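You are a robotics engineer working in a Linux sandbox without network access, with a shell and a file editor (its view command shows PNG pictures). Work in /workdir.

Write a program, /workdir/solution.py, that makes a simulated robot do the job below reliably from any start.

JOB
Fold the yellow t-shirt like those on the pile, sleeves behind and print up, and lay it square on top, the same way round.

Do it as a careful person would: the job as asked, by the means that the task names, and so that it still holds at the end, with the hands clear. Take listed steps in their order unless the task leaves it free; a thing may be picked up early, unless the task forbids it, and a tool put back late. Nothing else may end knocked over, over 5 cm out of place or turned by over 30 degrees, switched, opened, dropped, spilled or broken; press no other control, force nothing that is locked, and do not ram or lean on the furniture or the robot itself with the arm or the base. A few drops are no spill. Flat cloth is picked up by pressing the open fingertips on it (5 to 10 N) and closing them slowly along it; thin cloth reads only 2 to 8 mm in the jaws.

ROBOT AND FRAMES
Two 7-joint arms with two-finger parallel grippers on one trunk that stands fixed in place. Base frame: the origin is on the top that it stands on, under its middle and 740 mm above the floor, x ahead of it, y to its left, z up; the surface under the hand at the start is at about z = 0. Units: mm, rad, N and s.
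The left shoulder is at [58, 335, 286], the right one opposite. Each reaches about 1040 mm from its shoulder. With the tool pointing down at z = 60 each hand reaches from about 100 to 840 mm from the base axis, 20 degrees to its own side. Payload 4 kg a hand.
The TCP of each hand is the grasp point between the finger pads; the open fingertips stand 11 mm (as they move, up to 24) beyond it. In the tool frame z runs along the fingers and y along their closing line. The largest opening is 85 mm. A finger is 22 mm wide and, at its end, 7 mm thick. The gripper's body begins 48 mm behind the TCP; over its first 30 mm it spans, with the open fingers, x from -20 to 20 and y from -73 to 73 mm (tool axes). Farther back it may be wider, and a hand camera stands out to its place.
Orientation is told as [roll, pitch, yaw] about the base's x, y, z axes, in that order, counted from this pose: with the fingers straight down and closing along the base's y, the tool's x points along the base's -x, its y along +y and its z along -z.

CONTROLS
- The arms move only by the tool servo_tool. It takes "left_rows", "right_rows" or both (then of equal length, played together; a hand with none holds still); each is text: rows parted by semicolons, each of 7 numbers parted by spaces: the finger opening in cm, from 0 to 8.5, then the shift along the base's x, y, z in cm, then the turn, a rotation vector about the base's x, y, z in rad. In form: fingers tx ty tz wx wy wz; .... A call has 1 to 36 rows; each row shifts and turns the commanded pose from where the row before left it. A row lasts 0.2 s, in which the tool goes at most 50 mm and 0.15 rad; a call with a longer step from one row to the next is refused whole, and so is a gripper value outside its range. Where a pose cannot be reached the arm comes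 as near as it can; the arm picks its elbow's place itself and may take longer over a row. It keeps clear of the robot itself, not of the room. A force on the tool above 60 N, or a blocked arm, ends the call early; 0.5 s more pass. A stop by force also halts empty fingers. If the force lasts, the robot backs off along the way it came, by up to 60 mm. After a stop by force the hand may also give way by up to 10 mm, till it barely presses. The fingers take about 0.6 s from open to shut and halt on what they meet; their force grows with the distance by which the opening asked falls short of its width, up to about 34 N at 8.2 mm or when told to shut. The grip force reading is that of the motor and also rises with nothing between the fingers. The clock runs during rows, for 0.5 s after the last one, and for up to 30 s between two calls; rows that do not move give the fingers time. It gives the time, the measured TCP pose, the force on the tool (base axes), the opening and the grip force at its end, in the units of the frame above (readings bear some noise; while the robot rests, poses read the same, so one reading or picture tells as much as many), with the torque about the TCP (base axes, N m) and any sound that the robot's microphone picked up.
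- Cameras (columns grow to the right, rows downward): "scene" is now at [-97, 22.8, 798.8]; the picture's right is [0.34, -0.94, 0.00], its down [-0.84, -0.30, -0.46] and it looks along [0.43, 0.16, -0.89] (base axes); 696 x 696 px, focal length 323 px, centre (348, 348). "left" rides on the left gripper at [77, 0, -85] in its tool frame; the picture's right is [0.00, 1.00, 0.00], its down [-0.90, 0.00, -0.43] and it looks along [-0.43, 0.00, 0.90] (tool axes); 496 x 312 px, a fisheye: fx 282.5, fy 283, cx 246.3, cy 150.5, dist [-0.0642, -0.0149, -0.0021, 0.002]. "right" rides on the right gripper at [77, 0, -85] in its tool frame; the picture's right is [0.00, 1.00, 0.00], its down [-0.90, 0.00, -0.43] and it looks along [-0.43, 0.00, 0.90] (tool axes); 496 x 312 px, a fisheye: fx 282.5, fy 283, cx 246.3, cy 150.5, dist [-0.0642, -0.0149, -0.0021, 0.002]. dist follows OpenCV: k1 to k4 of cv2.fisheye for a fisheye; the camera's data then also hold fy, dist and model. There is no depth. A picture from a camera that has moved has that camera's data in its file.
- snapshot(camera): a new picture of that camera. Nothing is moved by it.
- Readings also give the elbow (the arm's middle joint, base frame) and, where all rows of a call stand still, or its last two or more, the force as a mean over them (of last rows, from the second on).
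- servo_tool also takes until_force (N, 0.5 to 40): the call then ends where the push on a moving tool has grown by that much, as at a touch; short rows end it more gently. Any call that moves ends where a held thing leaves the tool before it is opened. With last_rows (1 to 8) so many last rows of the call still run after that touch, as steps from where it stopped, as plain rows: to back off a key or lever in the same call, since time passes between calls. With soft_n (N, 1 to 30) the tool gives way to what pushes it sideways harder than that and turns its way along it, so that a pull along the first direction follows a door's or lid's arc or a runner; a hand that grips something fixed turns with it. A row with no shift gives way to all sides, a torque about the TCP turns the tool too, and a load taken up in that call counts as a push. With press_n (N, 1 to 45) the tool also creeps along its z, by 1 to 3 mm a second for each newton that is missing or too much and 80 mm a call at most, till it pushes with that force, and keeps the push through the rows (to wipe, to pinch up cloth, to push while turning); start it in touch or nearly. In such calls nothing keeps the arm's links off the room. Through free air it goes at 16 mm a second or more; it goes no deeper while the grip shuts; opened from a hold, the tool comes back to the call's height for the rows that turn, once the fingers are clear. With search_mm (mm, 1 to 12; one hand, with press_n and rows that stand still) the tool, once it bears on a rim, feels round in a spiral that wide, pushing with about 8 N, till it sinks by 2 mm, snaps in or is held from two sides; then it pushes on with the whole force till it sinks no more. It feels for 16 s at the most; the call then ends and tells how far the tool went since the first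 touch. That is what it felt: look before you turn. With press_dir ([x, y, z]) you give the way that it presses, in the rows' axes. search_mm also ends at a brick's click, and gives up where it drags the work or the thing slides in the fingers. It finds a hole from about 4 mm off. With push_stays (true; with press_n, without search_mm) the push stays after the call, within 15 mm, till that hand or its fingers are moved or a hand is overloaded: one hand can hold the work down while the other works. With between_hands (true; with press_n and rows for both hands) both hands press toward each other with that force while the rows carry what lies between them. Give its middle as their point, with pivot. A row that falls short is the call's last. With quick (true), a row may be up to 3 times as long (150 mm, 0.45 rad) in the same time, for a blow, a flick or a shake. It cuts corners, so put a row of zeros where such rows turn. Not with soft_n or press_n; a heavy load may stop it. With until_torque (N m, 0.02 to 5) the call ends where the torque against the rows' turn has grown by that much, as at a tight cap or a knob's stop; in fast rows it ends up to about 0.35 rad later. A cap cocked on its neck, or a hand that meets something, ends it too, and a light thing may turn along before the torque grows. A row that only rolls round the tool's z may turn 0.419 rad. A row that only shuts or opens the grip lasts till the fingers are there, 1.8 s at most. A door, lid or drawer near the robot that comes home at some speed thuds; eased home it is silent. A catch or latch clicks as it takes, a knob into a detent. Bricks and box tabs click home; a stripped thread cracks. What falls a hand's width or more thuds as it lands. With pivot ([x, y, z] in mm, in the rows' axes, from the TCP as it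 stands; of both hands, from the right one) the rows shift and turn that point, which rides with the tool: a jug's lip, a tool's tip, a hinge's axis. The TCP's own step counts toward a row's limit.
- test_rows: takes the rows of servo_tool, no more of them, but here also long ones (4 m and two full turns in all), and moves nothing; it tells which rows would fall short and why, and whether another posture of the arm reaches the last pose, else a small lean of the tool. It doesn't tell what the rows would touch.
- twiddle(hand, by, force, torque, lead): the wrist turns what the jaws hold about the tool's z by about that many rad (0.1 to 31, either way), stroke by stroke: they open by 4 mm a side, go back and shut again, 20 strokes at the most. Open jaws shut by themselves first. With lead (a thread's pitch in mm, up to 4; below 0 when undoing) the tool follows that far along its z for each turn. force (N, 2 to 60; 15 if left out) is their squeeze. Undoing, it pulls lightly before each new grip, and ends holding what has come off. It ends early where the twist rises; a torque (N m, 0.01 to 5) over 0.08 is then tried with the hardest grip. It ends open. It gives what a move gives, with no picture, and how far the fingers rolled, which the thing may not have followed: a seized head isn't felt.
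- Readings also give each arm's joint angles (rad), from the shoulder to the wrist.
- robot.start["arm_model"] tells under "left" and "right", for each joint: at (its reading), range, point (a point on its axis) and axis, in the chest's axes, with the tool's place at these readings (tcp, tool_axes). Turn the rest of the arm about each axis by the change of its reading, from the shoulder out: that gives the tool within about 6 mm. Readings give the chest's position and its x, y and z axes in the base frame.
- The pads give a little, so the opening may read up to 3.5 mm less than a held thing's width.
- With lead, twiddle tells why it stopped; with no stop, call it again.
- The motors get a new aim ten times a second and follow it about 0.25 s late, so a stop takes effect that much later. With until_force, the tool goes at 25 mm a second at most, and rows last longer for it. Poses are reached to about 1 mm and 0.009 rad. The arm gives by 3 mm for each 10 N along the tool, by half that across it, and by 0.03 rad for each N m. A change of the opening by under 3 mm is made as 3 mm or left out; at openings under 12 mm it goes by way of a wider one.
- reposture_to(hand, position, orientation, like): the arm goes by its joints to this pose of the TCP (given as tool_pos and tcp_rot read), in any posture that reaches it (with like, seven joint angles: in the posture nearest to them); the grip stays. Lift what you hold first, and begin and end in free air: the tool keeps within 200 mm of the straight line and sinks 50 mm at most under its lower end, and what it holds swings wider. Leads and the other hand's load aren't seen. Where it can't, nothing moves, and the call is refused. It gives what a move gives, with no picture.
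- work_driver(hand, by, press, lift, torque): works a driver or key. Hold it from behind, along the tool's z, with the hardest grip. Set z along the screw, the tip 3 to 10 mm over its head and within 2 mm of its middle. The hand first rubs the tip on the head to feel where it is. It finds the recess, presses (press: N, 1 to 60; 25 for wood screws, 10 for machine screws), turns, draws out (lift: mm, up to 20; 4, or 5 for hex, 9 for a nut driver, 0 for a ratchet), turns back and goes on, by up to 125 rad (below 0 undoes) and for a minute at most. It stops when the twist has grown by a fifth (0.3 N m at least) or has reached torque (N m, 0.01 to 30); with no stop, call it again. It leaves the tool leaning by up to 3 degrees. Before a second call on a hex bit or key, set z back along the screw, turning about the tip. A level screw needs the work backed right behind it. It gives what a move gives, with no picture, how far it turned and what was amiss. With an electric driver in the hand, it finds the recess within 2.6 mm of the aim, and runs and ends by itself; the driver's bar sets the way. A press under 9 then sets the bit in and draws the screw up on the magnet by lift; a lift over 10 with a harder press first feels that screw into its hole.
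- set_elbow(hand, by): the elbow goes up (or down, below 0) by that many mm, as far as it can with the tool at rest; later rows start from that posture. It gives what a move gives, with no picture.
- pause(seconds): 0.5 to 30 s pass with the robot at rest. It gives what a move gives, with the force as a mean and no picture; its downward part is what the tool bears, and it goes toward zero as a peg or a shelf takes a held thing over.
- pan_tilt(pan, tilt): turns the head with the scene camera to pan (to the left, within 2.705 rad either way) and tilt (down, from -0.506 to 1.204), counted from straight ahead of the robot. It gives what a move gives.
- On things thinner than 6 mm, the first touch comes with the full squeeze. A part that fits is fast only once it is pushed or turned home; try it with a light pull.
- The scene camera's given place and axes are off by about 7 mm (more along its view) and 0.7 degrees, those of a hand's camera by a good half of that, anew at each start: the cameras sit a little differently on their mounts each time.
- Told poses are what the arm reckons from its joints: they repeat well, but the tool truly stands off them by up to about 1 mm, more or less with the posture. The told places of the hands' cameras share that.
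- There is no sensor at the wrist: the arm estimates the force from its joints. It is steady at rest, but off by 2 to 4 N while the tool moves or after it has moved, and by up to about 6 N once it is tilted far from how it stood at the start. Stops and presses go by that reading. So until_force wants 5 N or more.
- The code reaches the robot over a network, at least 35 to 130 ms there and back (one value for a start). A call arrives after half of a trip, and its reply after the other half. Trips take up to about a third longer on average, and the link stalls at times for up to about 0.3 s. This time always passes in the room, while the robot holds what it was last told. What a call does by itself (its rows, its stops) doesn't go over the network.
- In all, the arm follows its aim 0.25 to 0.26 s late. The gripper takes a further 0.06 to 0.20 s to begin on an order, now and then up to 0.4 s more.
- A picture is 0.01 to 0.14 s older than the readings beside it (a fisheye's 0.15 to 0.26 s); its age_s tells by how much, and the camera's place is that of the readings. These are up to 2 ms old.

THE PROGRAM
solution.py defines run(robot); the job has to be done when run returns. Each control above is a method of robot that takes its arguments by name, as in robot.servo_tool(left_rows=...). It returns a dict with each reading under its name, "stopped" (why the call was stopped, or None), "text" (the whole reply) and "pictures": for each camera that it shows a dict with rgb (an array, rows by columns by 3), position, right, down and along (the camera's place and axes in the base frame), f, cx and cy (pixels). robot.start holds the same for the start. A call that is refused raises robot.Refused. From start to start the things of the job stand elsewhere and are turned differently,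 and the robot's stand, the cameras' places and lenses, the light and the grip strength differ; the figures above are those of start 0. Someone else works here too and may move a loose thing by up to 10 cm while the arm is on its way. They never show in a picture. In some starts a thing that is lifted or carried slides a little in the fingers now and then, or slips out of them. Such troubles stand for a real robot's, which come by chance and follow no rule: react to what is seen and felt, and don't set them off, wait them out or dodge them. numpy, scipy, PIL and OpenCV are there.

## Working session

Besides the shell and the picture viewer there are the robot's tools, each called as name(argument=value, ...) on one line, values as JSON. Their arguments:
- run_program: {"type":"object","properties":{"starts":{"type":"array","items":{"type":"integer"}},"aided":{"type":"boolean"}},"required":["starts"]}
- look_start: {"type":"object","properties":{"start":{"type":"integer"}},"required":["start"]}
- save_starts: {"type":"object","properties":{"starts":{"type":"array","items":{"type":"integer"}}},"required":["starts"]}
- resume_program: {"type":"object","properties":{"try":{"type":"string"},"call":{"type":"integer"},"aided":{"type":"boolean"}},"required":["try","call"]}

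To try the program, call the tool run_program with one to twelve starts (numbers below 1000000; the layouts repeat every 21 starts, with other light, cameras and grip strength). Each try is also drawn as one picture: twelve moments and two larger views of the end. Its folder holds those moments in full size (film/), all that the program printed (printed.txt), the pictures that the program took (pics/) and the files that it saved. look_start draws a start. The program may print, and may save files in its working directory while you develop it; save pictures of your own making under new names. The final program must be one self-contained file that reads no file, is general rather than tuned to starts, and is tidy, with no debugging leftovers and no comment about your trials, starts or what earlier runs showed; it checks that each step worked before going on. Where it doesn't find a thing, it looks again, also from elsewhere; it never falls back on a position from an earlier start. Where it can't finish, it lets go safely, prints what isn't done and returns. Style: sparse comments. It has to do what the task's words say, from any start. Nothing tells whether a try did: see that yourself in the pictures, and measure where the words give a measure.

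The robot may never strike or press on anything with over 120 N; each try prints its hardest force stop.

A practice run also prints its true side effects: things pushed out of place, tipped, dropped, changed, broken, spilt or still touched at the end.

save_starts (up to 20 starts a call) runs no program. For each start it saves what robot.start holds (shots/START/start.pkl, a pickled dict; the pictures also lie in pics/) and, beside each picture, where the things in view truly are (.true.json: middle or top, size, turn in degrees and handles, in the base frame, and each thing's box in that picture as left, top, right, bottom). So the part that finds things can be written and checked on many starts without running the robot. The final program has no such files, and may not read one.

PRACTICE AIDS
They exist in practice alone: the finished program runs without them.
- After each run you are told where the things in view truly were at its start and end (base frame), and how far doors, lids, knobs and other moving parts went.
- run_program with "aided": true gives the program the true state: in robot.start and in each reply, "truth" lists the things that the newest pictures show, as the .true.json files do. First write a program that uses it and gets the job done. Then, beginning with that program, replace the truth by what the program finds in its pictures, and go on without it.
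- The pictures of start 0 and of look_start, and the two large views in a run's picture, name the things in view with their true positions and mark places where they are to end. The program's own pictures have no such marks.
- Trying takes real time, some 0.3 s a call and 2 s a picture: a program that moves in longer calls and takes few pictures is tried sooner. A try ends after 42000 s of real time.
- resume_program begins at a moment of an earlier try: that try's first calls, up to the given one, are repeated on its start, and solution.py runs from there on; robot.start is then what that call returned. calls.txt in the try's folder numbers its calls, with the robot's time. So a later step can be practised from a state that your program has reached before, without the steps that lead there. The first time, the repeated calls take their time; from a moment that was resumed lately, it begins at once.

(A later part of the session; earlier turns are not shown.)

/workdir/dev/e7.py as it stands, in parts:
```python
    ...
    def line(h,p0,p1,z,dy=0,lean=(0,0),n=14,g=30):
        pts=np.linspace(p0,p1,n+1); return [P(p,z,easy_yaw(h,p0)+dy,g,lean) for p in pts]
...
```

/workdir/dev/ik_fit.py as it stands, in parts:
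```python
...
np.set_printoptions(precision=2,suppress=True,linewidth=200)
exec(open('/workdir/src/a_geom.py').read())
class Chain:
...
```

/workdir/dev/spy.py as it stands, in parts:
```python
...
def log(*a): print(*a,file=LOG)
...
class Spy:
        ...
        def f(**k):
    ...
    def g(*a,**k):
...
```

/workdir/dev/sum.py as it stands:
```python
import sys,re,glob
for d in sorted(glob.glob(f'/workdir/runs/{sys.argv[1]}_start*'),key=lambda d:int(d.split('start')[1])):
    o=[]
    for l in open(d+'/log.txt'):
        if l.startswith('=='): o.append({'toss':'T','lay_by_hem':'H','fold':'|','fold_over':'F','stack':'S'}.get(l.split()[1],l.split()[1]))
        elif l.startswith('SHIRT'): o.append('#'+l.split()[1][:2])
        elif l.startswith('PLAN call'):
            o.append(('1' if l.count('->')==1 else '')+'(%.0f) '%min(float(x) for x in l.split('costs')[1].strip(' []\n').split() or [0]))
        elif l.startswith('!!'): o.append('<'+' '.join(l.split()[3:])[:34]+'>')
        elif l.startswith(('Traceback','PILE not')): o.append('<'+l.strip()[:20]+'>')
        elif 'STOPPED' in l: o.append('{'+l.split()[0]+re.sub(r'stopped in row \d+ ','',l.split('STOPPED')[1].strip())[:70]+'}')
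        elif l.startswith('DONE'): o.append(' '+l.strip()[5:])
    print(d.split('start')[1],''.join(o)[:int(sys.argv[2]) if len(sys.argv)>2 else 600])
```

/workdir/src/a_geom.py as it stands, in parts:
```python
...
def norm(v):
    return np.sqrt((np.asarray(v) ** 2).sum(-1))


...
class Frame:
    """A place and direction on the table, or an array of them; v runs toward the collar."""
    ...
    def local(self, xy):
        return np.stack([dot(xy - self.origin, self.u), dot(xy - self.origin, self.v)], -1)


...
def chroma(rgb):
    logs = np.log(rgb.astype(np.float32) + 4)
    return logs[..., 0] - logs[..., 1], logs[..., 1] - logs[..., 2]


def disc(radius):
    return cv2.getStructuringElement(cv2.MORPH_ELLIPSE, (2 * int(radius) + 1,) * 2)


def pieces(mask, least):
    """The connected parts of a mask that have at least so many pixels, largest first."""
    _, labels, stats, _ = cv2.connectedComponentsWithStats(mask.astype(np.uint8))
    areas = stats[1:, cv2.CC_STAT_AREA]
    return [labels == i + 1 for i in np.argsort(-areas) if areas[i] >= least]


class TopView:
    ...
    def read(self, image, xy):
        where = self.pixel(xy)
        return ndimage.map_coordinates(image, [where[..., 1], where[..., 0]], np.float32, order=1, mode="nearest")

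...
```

View /workdir/v/a.png

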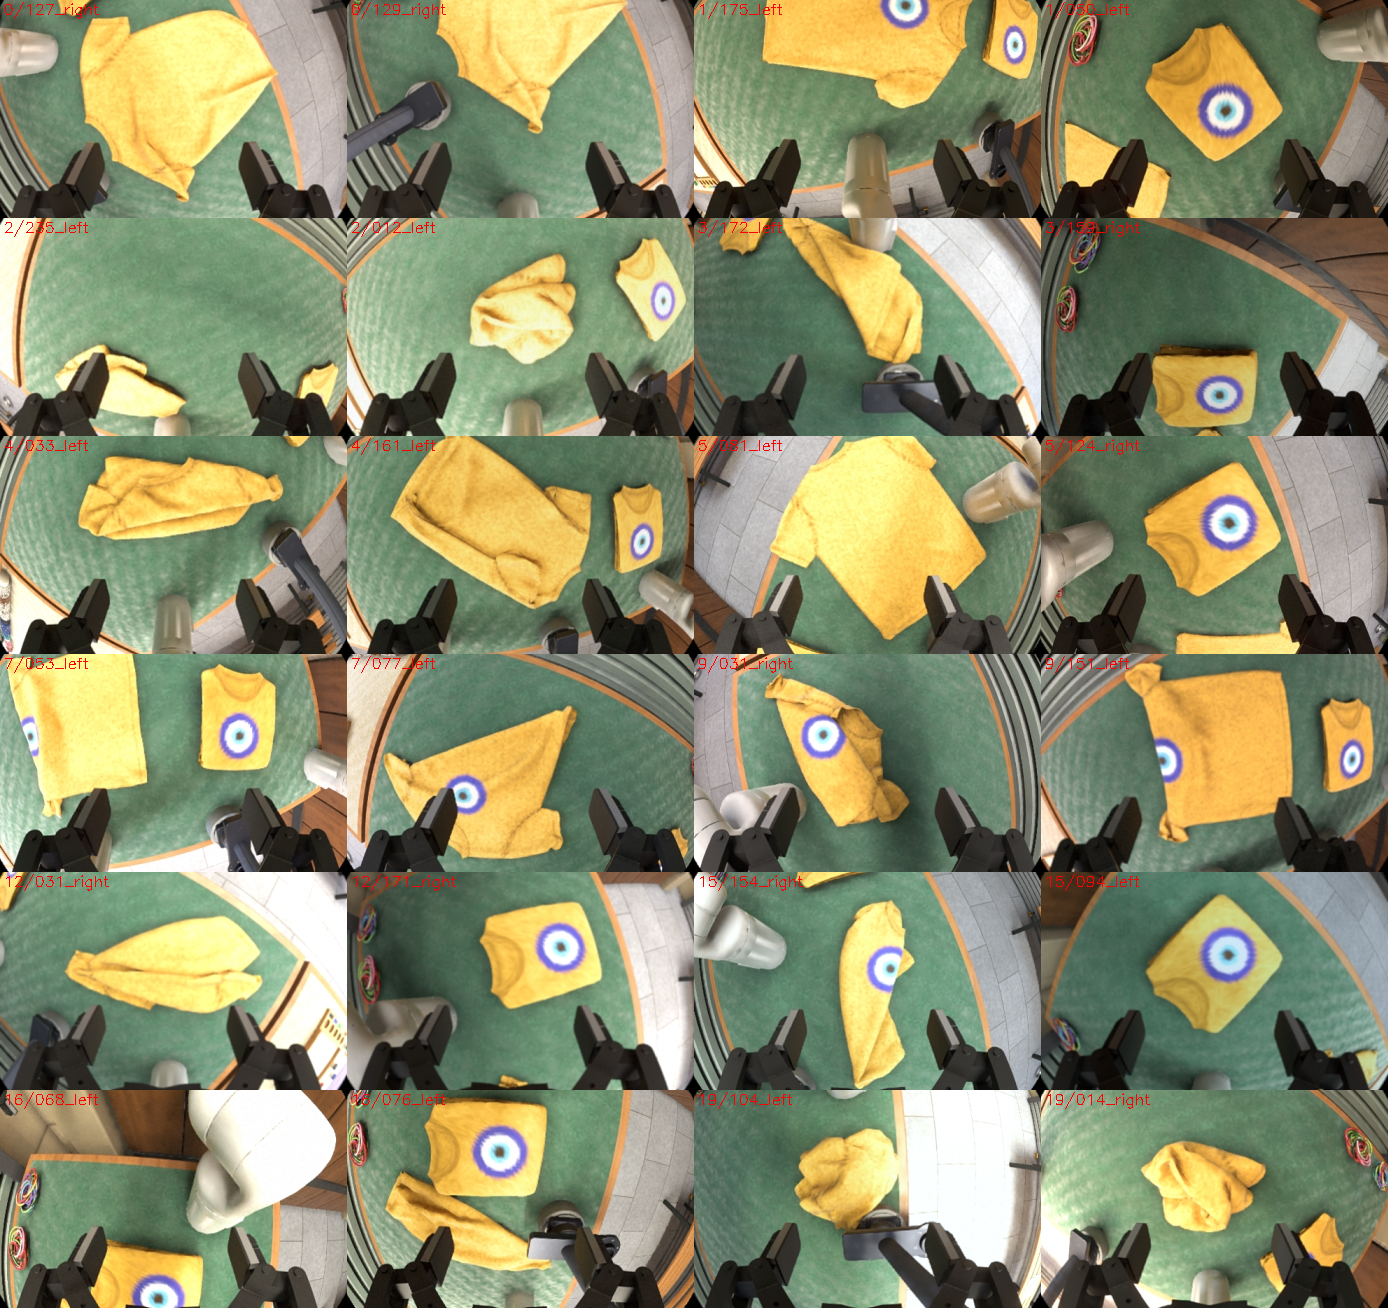

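```bash
cd /workdir && cat > /tmp/col.py <<'EOF'
import glob,cv2,numpy as np
exec(open('/workdir/src/a_geom.py').read())
H=[np.zeros((300,300)) for _ in range(3)]; 
for d in sorted(glob.glob('runs/012_start*'),key=lambda d:int(d.split('start')[1])):
  for cam in('left','right','scene'):
    ms=[]
    for x in sorted(glob.glob(d+f'/pics/*_{cam}.png')):
        im=cv2.GaussianBlur(cv2.imread(x)[...,::-1],(0,0),.7); r,g=chroma(im); f=(r<-.12)&(g>-.05)&(im[...,1]>50)&(im.max(-1)<240)
        if f.sum()<3000: continue
        m=np.median(r[f]),np.median(g[f]); ms.append(m+(np.median(im[...,1][f]),))
        r=r-m[0]-.35; g=g-m[1]+.18; clip=im.max(-1)>=248; br=im.max(-1)>90
        for k,s in enumerate((~clip&br&(cam!='scene'),clip&(cam!='scene'),br&(cam=='scene'))): H[k]+=np.histogram2d(g[s],r[s],300,[[-.3,1.7],[-.6,1.0]])[0]
    ms=np.array(ms); print(d[-7:],cam,ms.mean(0).round(2),ms.std(0).round(2))
out=[]
for h in H:
    a=np.log1p(h); a=cv2.applyColorMap((255*a/a.max()).astype('u1')[::-1],cv2.COLORMAP_JET); a=cv2.resize(a,None,fx=1.6,fy=1.6)
    for v in np.arange(-.4,1,.2): X=int((v+.6)/1.6*480); cv2.line(a,(X,0),(X,480),(255,255,255) if abs(v)<.01 else (90,90,90),1); cv2.putText(a,f'{v:.1f}',(X,475),0,.35,(255,255,255))
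    for v in np.arange(-.2,1.7,.2): Y=int(480-(v+.3)/2*480); cv2.line(a,(0,Y),(480,Y),(255,255,255) if abs(v)<.01 else (90,90,90),1); cv2.putText(a,f'{v:.1f}',(0,Y),0,.35,(255,255,255))
    out.append(a)
cv2.imwrite('v/a.png',np.hstack(out))
EOF
python3 /tmp/col.py
```

```text
_start0 left [ -0.24   0.2  131.  ] [1.000e-02 1.000e-02 1.495e+01]
_start0 right [ -0.23   0.22 124.84] [1.000e-02 1.000e-02 1.338e+01]
_start0 scene [-0.28  0.23 94.72] [0.   0.   0.73]
_start1 left [ -0.2    0.31 118.57] [2.000e-02 1.000e-02 1.044e+01]
_start1 right [ -0.21   0.31 107.33] [0.01 0.   8.42]
_start1 scene [-0.24  0.26 82.17] [0.   0.   0.96]
_start2 left [ -0.22   0.26 143.8 ] [1.000e-02 1.000e-02 1.022e+01]
_start2 right [ -0.24   0.26 135.68] [1.00e-02 1.00e-02 1.07e+01]
_start2 scene [-0.2   0.29 92.83] [0.   0.   1.98]
_start3 left [ -0.28   0.21 104.14] [0.02 0.01 7.21]
_start3 right [ -0.28   0.24 110.47] [1.000e-02 2.000e-02 1.486e+01]
_start3 scene [-0.29  0.24 79.94] [0.   0.   1.27]
_start4 left [ -0.25   0.24 127.37] [2.000e-02 1.000e-02 1.054e+01]
_start4 right [ -0.19   0.28 109.  ] [0.01 0.   1.41]
_start4 scene [-0.28  0.22 87.79] [0.   0.   1.15]
_start5 left [ -0.25   0.24 116.92] [1.000e-02 1.000e-02 1.252e+01]
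_start5 right [ -0.23   0.25 121.5 ] [1.000e-02 0.000e+00 1.139e+01]
_start5 scene [-0.28  0.24 73.89] [0.   0.   0.94]
_start7 left [ -0.26   0.2  127.  ] [2.00e-02 1.00e-02 1.05e+01]
_start7 right [ -0.3    0.19 101.8 ] [0.01 0.01 6.24]
_start7 scene [-0.29  0.19 73.83] [0.  0.  1.5]
_start9 left [ -0.21   0.16 112.67] [0.01 0.   5.42]
_start9 right [ -0.25   0.19 112.5 ] [0.01 0.   6.51]
_start9 scene [-0.27  0.18 86.44] [0.   0.   1.07]
start12 left [ -0.27   0.25 100.25] [2.000e-02 1.000e-02 1.593e+01]
start12 right [ -0.28   0.21 119.5 ] [1.000e-02 1.000e-02 1.627e+01]
start12 scene [-0.28  0.23 78.56] [0.   0.   2.17]
start15 left [ -0.35   0.16 118.17] [0.01 0.01 5.62]
start15 right [ -0.3    0.19 138.67] [0.01 0.01 7.7 ]
start15 scene [ -0.24   0.25 105.83] [0.   0.   1.71]
start16 left [ -0.25   0.27 137.06] [1.000e-02 1.000e-02 1.505e+01]
start16 right [ -0.28   0.24 119.45] [0.02 0.   3.31]
start16 scene [-0.3   0.22 92.56] [0.  0.  0.9]
start19 left [ -0.29   0.22 117.07] [0.01 0.01 8.01]
start19 right [ -0.22   0.26 135.73] [1.000e-02 1.000e-02 1.317e+01]
start19 scene [-0.23  0.27 76.22] [0.   0.   1.13]
```

View /workdir/v/a.png

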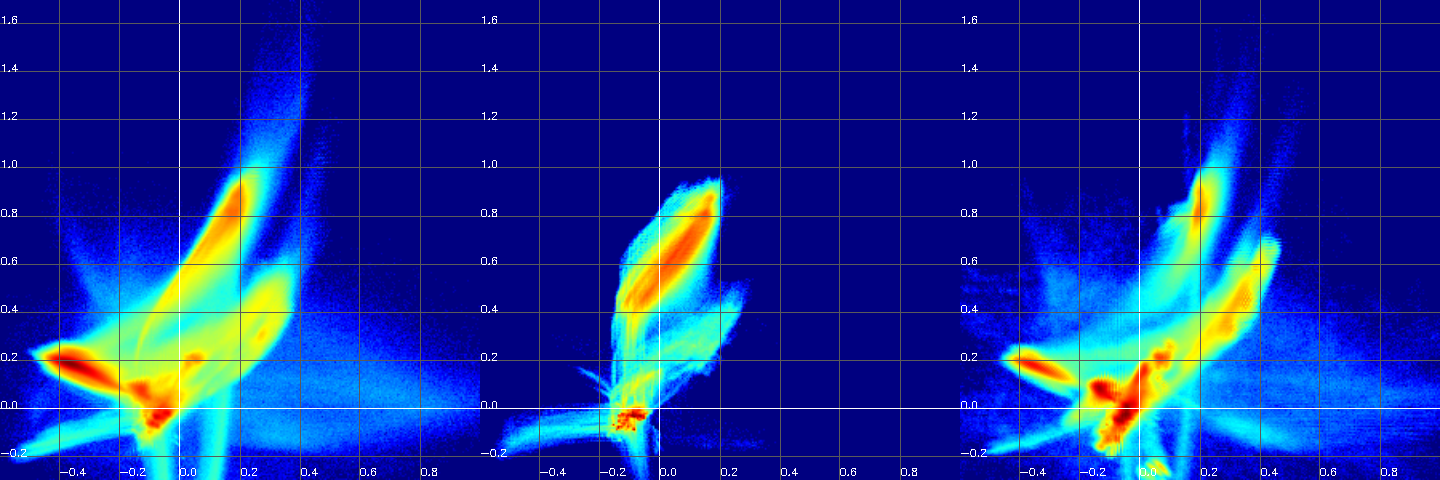

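```bash
cd /workdir && python3 dev/sum.py 012 260; python3 dev/show.py 0.36 7 $(for s in 0 1 5 7 9 12 16 19; do ls runs/012_start$s/*_shirt.pkl | head -7 | awk '{a[NR]=$0} END{for(i=1;i<=7;i++) print (i<=NR?a[i]:a[NR])}'; done)
```

```text
0 #02T1(0) #03T(1) #04T(1) #05T(2) #06T(3) #07T(2) #08T(1) #09T(0)  t 316.7 real 1840
1 #02T1(0) #03T(4) #04H(4) #05H<the hands cannot get at the shirt>#06H<the hands cannot get at the shirt>#07H<the hands cannot get at the shirt>#08H<the hands cannot get at the shirt>#09H<the hands cannot get at the shirt> t 271.1 real 1352
2 #02T1(0) {[39](right hand): the arm was blocked (upper arm on something outside); th}{[40](right hand): the arm was blocked (upper arm on something outside); th}{[41](right hand): the arm was blocked (upper arm on something outside); th}#03T{[42](right hand): 
3 #02T1(0) #03T(1) #04T(1) <a hand fell short>#05T<the hands cannot get at the shirt>#06T<the hands cannot get at the shirt>#07T<the hands cannot get at the shirt>#08T(6) <a hand fell short>{[197](left hand): the arm was blocked (arm near the other arm); the com
4 #02T1(0) #03T(2) #04H(0) #05H(2) #06H(1) #07|F(1) #08F<the hands cannot get at the shirt>#09T(0) #10T(8) <the pinch came up empty> t 346.2 real 1808
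5 #02T1(0) #03T(4) #04H(4) {[55](right hand): the arm was blocked (arm near the robot's body); the com}#05H<the hands cannot get at the shirt>#06H<the hands cannot get at the shirt>#07H<the hands cannot get at the shirt>#08H<the hands cannot get at the shirt>#09
7 #02T1(0) #03T(8) #04T(2) #05T(2) <the pinch came up empty>#06T(2) #07T(3) #08T(6) <the pinch came up empty>#09T(4) <the pinch came up empty> t 320.1 real 1712
9 #02T1(0) #03T(11) #04H<the hands cannot get at the shirt>#05H<the hands cannot get at the shirt>#06H<the hands cannot get at the shirt>#07H<the hands cannot get at the shirt>#08H<the hands cannot get at the shirt>#09H<the hands cannot get at the shirt> t 219.7
12 #02T1(2) #03T(0) #04T<the hands cannot get at the shirt>#05T1(0) #06T(0) #07T(1) <the pinch came up empty>#08T(1) #09H(1)  t 302.4 real 1740
15 #02T1(2) <PILE not found>#03T1(0) <PILE not found>{[44](left hand): the arm was blocked (forearm on something outside); the c}{[47](left hand): the arm was blocked (forearm on something outside); the c}{[48](left hand): the arm was blocked (forearm on somethin
16 #02T1(1) #03T<the hands cannot get at the shirt>#04T<the hands cannot get at the shirt>#05T<the hands cannot get at the shirt>#06T<the hands cannot get at the shirt>#07T<the hands cannot get at the shirt>#08T<the hands cannot get at the shirt>#09T<the hands ca
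19 #02T1(1) #03T1(0) #04T1(0) #05T1(1) #06T1(0) #07T<the hands cannot get at the shirt>#08T(0) #09T(0)  t 296.3 real 2128
```

View /workdir/v/a.png

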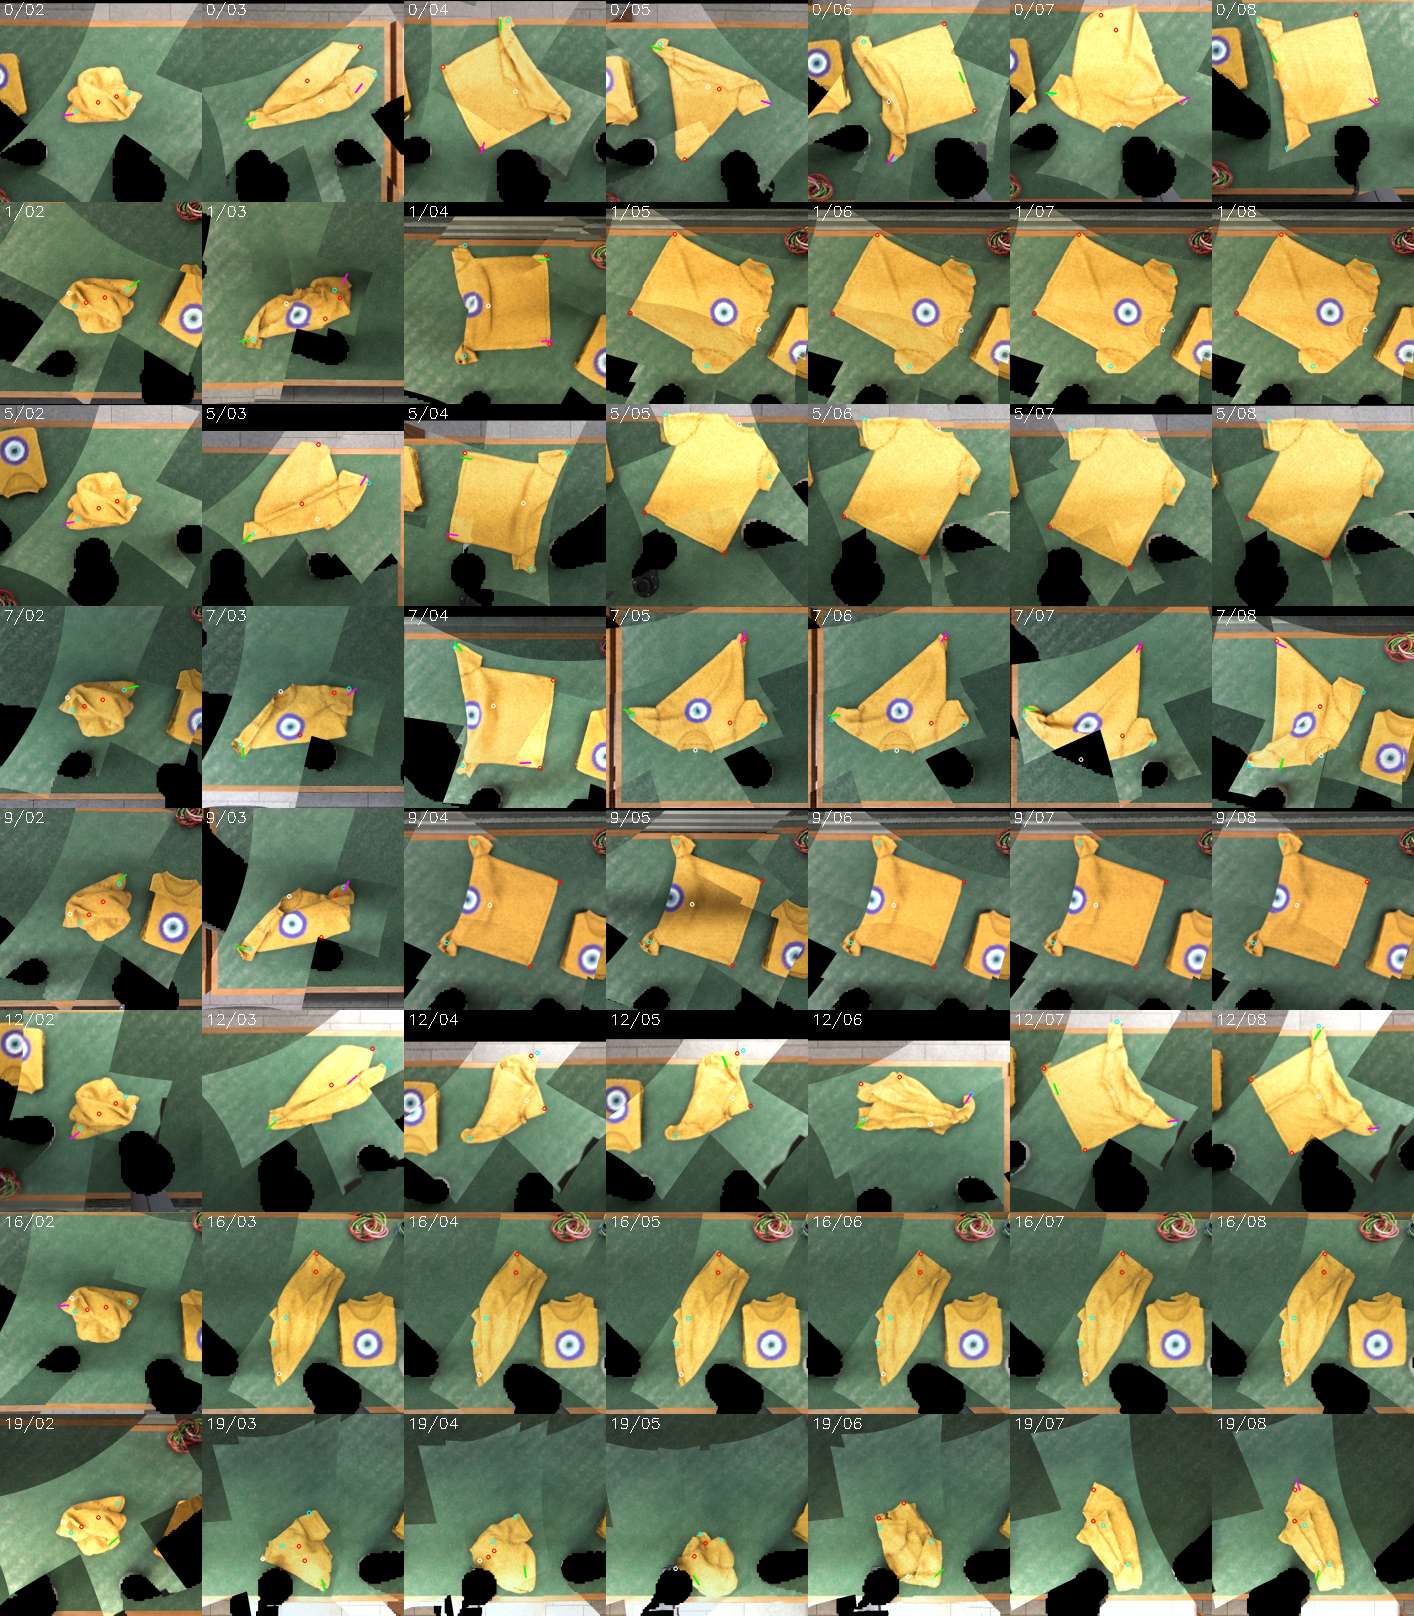

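```bash
cd /workdir && python3 dev/show.py 0.62 4 runs/012_start1/04_shirt.pkl runs/012_start4/0[4567]_shirt.pkl runs/012_start5/04_shirt.pkl runs/012_start9/04_shirt.pkl runs/012_start4/08_shirt.pkl; for s in 1 4 5; do grep -E "^(SHIRT|LAY|PLAN c|==)" runs/012_start$s/log.txt | sed -n 9,20p | cut -c1-220; echo; done; python3 -c "
import pickle;print(pickle.load(open('runs/012_start1/04_shirt.pkl','rb'))['truth'])"
```

```text
SHIRT 04_shirt call 49 t=109.0 centre [411.7 244. ] area 99 print 0 [[268, 88, 19], [576, 99, 5], [611, 381, 12], [227, 384, 19]] [401, 300, 2] 40.0
== lay_by_hem call 49
LAY 3.1:[479. 384.]@-120 3.5:[399. 424.]@-105 4.7:[339. 424.]@-105
PLAN call 50 cpu 0.7 r [277.2 115.2] -> [601.1 312.1] maxlean 0.62 pinchlean [0. 0.] l [559.9 126.9] -> [357.2 455.5] maxlean 0.28 pinchlean [0.2 0. ] costs [3.9]
SHIRT 05_shirt call 67 t=150.1 centre [386.4 213.6] area 147 print 3088 [[623, 323, 9], [349, 477, 6], [166, 213, 1], [494, 0, 6]] [292, 31, 2] 39.0
== lay_by_hem call 67
LAY 15.8:[179. 464.]@-90 19.8:[179. 544.]@-90 20.7:[ 99. 444.]@-75
SHIRT 06_shirt call 89 t=185.3 centre [388.2 214.4] area 146 print 3089 [[623, 323, 9], [349, 477, 6], [166, 213, 1], [494, 0, 6]] [292, 31, 2] 39.0
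== lay_by_hem call 89
LAY 15.9:[179. 464.]@-90 20.0:[179. 544.]@-90 20.8:[ 99. 444.]@-75
SHIRT 07_shirt call 111 t=214.2 centre [387.7 213.8] area 145 print 2969 [[623, 323, 9], [349, 477, 6], [166, 213, 1], [494, 0, 6]] [292, 31, 2] 39.0
== lay_by_hem call 111

SHIRT 04_shirt call 47 t=97.8 centre [219.1 120.1] area 112 print 0 [[77, -63, 12], [393, -26, 4], [426, 323, 6], [-11, 165, 12]] [243, 176, 7] 26.0
== lay_by_hem call 47
LAY 0.5:[428. 258.]@-135 1.2:[448. 318.]@-120 1.3:[388. 298.]@-120
PLAN call 48 cpu 1.0 r [ 87.2 -34.5] -> [528.9 157.1] maxlean 0.12 pinchlean [-0.1  0. ] l [370.8  -3.9] -> [327.1 358.9] maxlean 0.12 pinchlean [0. 0.] costs [0.3]
SHIRT 05_shirt call 67 t=143.8 centre [289.7 121. ] area 142 print 3314 [[550, 162, 12], [324, 383, 3], [69, 129, 1], [326, -115, 11]] [140, -25, 2] 43.0
== lay_by_hem call 67
LAY 0.8:[268. -82.]@75 1.0:[288. -22.]@75 1.0:[348. -42.]@90
PLAN call 68 cpu 1.0 r [515.5 153.3] -> [ 403.2 -118.2] maxlean 0.79 pinchlean [0. 0.] l [317.7 351.3] -> [132.8 -45.8] maxlean 0.18 pinchlean [-0.1  0.1] costs [1.5]
SHIRT 06_shirt call 86 t=186.3 centre [318.1  88.9] area 140 print 0 [[411, -152, 10], [125, -58, 18], [177, 276, 24], [533, 173, 24]] [374, 295, 2] 30.0
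== lay_by_hem call 86
LAY 0.3:[428. 258.]@-135 0.8:[448. 318.]@-120 0.9:[388. 298.]@-120
PLAN call 87 cpu 0.7 r [142.  -52.9] -> [522.5 163.5] maxlean 0.12 pinchlean [0. 0.] l [ 398.7 -127. ] -> [333.5 352.5] maxlean 0.12 pinchlean [0. 0.] costs [0.9]

SHIRT 04_shirt call 47 t=104.7 centre [ 233.4 -124.4] area 108 print 0 [[111, 68, 2], [411, 12, 12], [414, -342, 2], [9, -218, 1]] [238, -190, 2] 33.0
== lay_by_hem call 47
LAY 3.3:[ 80. -90.]@-30 4.0:[100. -30.]@-30 7.7:[ 300. -350.]@105
PLAN call 48 cpu 1.2 l [390.4 -11.6] -> [147.6  27.1] maxlean 0.62 pinchlean [0. 0.] r [124.7  38.1] -> [  12.4 -207.1] maxlean 0.56 pinchlean [0. 0.] costs [4.4]
SHIRT 05_shirt call 66 t=157.4 centre [ 161.  -161.2] area 74 print 0 [[-8, -225, 5], [133, 54, 11], [472, -19, 10], [258, -379, 1]] [437, -275, 2] 31.0
== lay_by_hem call 66
LAY 4.4:[ 80. -70.]@-30 7.7:[120. -30.]@-45 9.8:[ 140. -250.]@60
SHIRT 06_shirt call 88 t=183.0 centre [ 176.1 -170.1] area 85 print 0 [[-8, -225, 5], [133, 54, 11], [472, -19, 10], [258, -379, 1]] [437, -275, 2] 31.0
== lay_by_hem call 88
LAY 4.5:[ 80. -70.]@-30 7.8:[120. -30.]@-45 9.9:[ 140. -250.]@60
SHIRT 07_shirt call 110 t=210.9 centre [ 212.  -156.3] area 101 print 0 [[-8, -225, 5], [133, 54, 11], [472, -19, 10], [258, -379, 1]] [437, -275, 2] 31.0
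== lay_by_hem call 110

{'name': 'yellow souvenir t-shirt', 'centre': [409.0, 284.0, 9.0], 'corners': [[576.0, 99.0, 5.0], [599.0, 411.0, 8.0], [214.0, 402.0, 6.0], [268.0, 88.0, 19.0]], 'top_z': 40.0, 'own_corners': [[268.0, 88.0, 19.0], [576.0, 99.0, 5.0], [611.0, 381.0, 12.0], [227.0, 384.0, 19.0]], 'lies_open': 0.66, 'neck': [401.0, 300.0, 2.0]}
```

View /workdir/v/a.png

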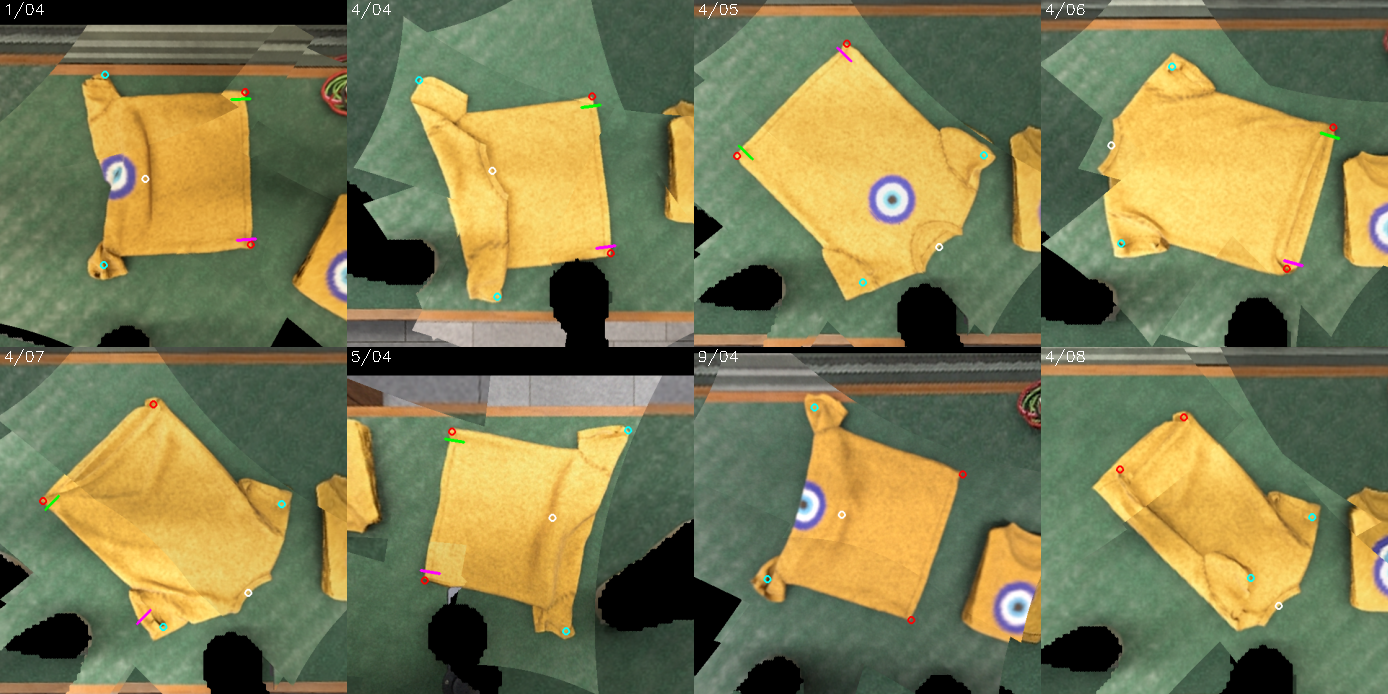

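```bash
cd /workdir && cat > /tmp/lay.py <<'EOF'
import glob,pickle,re,numpy as np
exec(open('/workdir/src/a_geom.py').read())
np.set_printoptions(precision=0,suppress=True,linewidth=200)
for d in sorted(glob.glob('runs/012_start*'),key=lambda d:int(d.split('start')[1])):
    L=open(d+'/log.txt').read().split('\nSHIRT ')[1:]
    for a,b in list(zip(L,L[1:]))[:4]:
        if 'PLAN call' not in a or '!!' in a or 'LAY' not in a: continue
        A=pickle.load(open(d+'/'+a.split()[0]+'.pkl','rb')); B=pickle.load(open(d+'/'+b.split()[0]+'.pkl','rb'))
        ends=np.array([m[3] for m in A['marks']]); o=ends.mean(0)
        opts=re.findall(r':\[ *(-?\d+)\. +(-?\d+)\.\]@(-?\d+)',a); opts=np.array(opts,float); k=norm(opts[:,:2]-o).argmin()
        if norm(opts[k,:2]-o)>3: continue
        f=Frame(o,np.radians(opts[k,2])); t=B['truth']; c=f.local(np.array(t['own_corners']+[t['neck']])[:,:2])
        im=B['rgb']; r,g=chroma(cv2.GaussianBlur(im,(0,0),1)); m=pieces(cv2.morphologyEx(((r>-.08)&(g>.4)&(g-1.3*r>.28)).astype('u1'),cv2.MORPH_OPEN,disc(3)),100)[0]
        uv=f.local(np.argwhere(m)[:,::-1]*B['step']+B['low'])
        print(d[-7:],a.split()[0][:2],'H' if 'by_hem' in a else 'T',len(ends),'half',round(norm(ends[0]-o)),'u',np.array([uv[:,0].min(),uv[:,0].max()]),'v',np.array([uv[:,1].min(),uv[:,1].max()]),*c)
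EOF
python3 /tmp/lay.py
```

```text
_start0 02 T 1 half 0 u [-122.  101.] v [-24. 452.] [ 28. 231.] [ 37. 448.] [-73. 447.] [9. 5.] [-56. 237.]
_start0 03 T 2 half 181 u [-202.  227.] v [-42. 301.] [-154.  268.] [160. 293.] [202.  37.] [-181.   -9.] [45. 93.]
_start0 04 T 2 half 196 u [-205.  225.] v [-22. 340.] [  5. 179.] [-201.    0.] [-83. 334.] [208.  22.] [ 24. 143.]
_start0 05 T 2 half 195 u [-217.  237.] v [-43. 323.] [200. 292.] [-119.  315.] [-208.    2.] [213.   5.] [-11.  36.]
_start1 02 T 1 half 0 u [-94.  90.] v [-33. 399.] [-64. 258.] [-27. 340.] [  6. 337.] [-1.  7.] [ 49. 169.]
_start1 03 T 2 half 187 u [-204.  212.] v [-45. 301.] [-131.  296.] [177. 285.] [212.   3.] [-172.   -0.] [ 2. 84.]
_start1 04 H 2 half 141 u [-216.  224.] v [-31. 419.] [155. -19.] [-159.  -16.] [-186.  305.] [205. 325.] [ 14. 399.]
_start2 02 T 1 half 0 u [-123.   64.] v [ 33. 355.] [-12. 328.] [-51. 341.] [-22. 149.] [ 51. 130.] [31. 17.]
_start2 05 T 2 half 215 u [-227.  216.] v [-25. 265.] [-199.    2.] [-63. 222.] [212.   6.] [-179.  257.] [ 75. 205.]
_start3 02 T 1 half 0 u [-110.   90.] v [-31. 416.] [ 77. 277.] [-16. 413.] [-21. 403.] [-17.  -9.] [-31. 230.]
_start3 03 T 2 half 196 u [-237.  230.] v [-40. 167.] [-79. 164.] [-209.  -10.] [-227.    5.] [216.  11.] [-1. 91.]
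_start4 02 T 1 half 0 u [-76. 110.] v [-74. 399.] [-18. 145.] [ 69. 394.] [ 69. 394.] [-11. -40.] [-22. 187.]
_start4 03 T 2 half 209 u [-246.  231.] v [-34. 327.] [-210.  276.] [105. 322.] [227.  -6.] [-236.   33.] [13. 88.]
_start4 04 H 2 half 143 u [-212.  210.] v [-26. 419.] [154. -18.] [-162.  -15.] [-163.  345.] [192. 336.] [ -4. 404.]
_start4 05 H 2 half 140 u [-218.  205.] v [-43. 406.] [-156.  -31.] [144. -14.] [181. 322.] [-190.  315.] [ -5. 392.]
_start5 02 T 1 half 0 u [-124.  188.] v [-21. 460.] [  3. 217.] [152. 371.] [-51. 456.] [-5. 18.] [-69. 238.]
_start5 03 T 2 half 211 u [-233.  217.] v [-20. 334.] [173. 303.] [-131.  327.] [-225.  -14.] [198.   1.] [-16.  87.]
_start5 04 H 2 half 135 u [-185.  260.] v [-29. 418.] [-161.   -9.] [151. -26.] [257. 304.] [-161.  299.] [ 18. 402.]
_start7 02 T 1 half 0 u [-164.   88.] v [-20. 443.] [-81. 202.] [-14. 378.] [-26. 429.] [-6.  6.] [ 85. 219.]
_start7 04 T 2 half 220 u [-234.  257.] v [-43. 275.] [251. -21.] [ 60. 204.] [-224.   15.] [155. 265.] [-92. 227.]
_start9 02 T 1 half 0 u [-122.   91.] v [-45. 405.] [-97. 228.] [  4. 344.] [ 15. 383.] [-7. -8.] [ 82. 204.]
_start9 03 T 2 half 198 u [-207.  220.] v [-26. 315.] [-173.  293.] [138. 317.] [191.  -6.] [-168.   -9.] [ -4. 103.]
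start12 02 T 1 half 0 u [-102.  105.] v [-22. 422.] [  8. 242.] [ 42. 429.] [-34. 445.] [ 8. 13.] [-63. 236.]
start12 03 T 2 half 144 u [-169.  179.] v [-59. 169.] [ 70. 162.] [207.  32.] [226.  47.] [-148.  -16.] [64. 94.]
start12 05 T 1 half 0 u [-97. 129.] v [-71. 338.] [-24. 332.] [-79. 208.] [-81. -48.] [ 93. 297.] [54. 63.]
start15 02 T 1 half 0 u [-80. 119.] v [-24. 441.] [-29. 206.] [111. 404.] [ 48. 449.] [1. 1.] [-53. 227.]
start15 03 T 1 half 0 u [-71. 143.] v [-59. 235.] [104.   4.] [-40.  81.] [-14.  86.] [ 86. 225.] [109.   4.]
start15 04 T 1 half 0 u [-132.   89.] v [-36. 416.] [-12. 231.] [ 19. 411.] [-19. 410.] [-14. -28.] [-94. 180.]
start15 05 T 2 half 183 u [-247.  207.] v [-38. 317.] [ 93. 320.] [-214.  255.] [-234.    7.] [201. -18.] [-10.  82.]
start16 02 T 1 half 0 u [-131.   94.] v [-42. 447.] [-14. 436.] [-26. 373.] [56. 98.] [ 35. 194.] [12.  0.]
start19 02 T 1 half 0 u [-122.  139.] v [-14. 251.] [  1. 162.] [ 10. 109.] [ 51. 192.] [-86. 246.] [133. 188.]
start19 03 T 1 half 0 u [-109.  118.] v [-19. 248.] [ 35. 163.] [ 64. 155.] [ 22. 195.] [-88. 230.] [ 96. 159.]
start19 04 T 1 half 0 u [-94. 102.] v [-24. 202.] [-24. 159.] [ 32. 140.] [-23. 197.] [-79. 143.] [109. 136.]
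start19 05 T 1 half 0 u [-116.   90.] v [ -9. 306.] [-70. 295.] [ 33. 293.] [ 46. 264.] [-84. 134.] [47. 67.]
```

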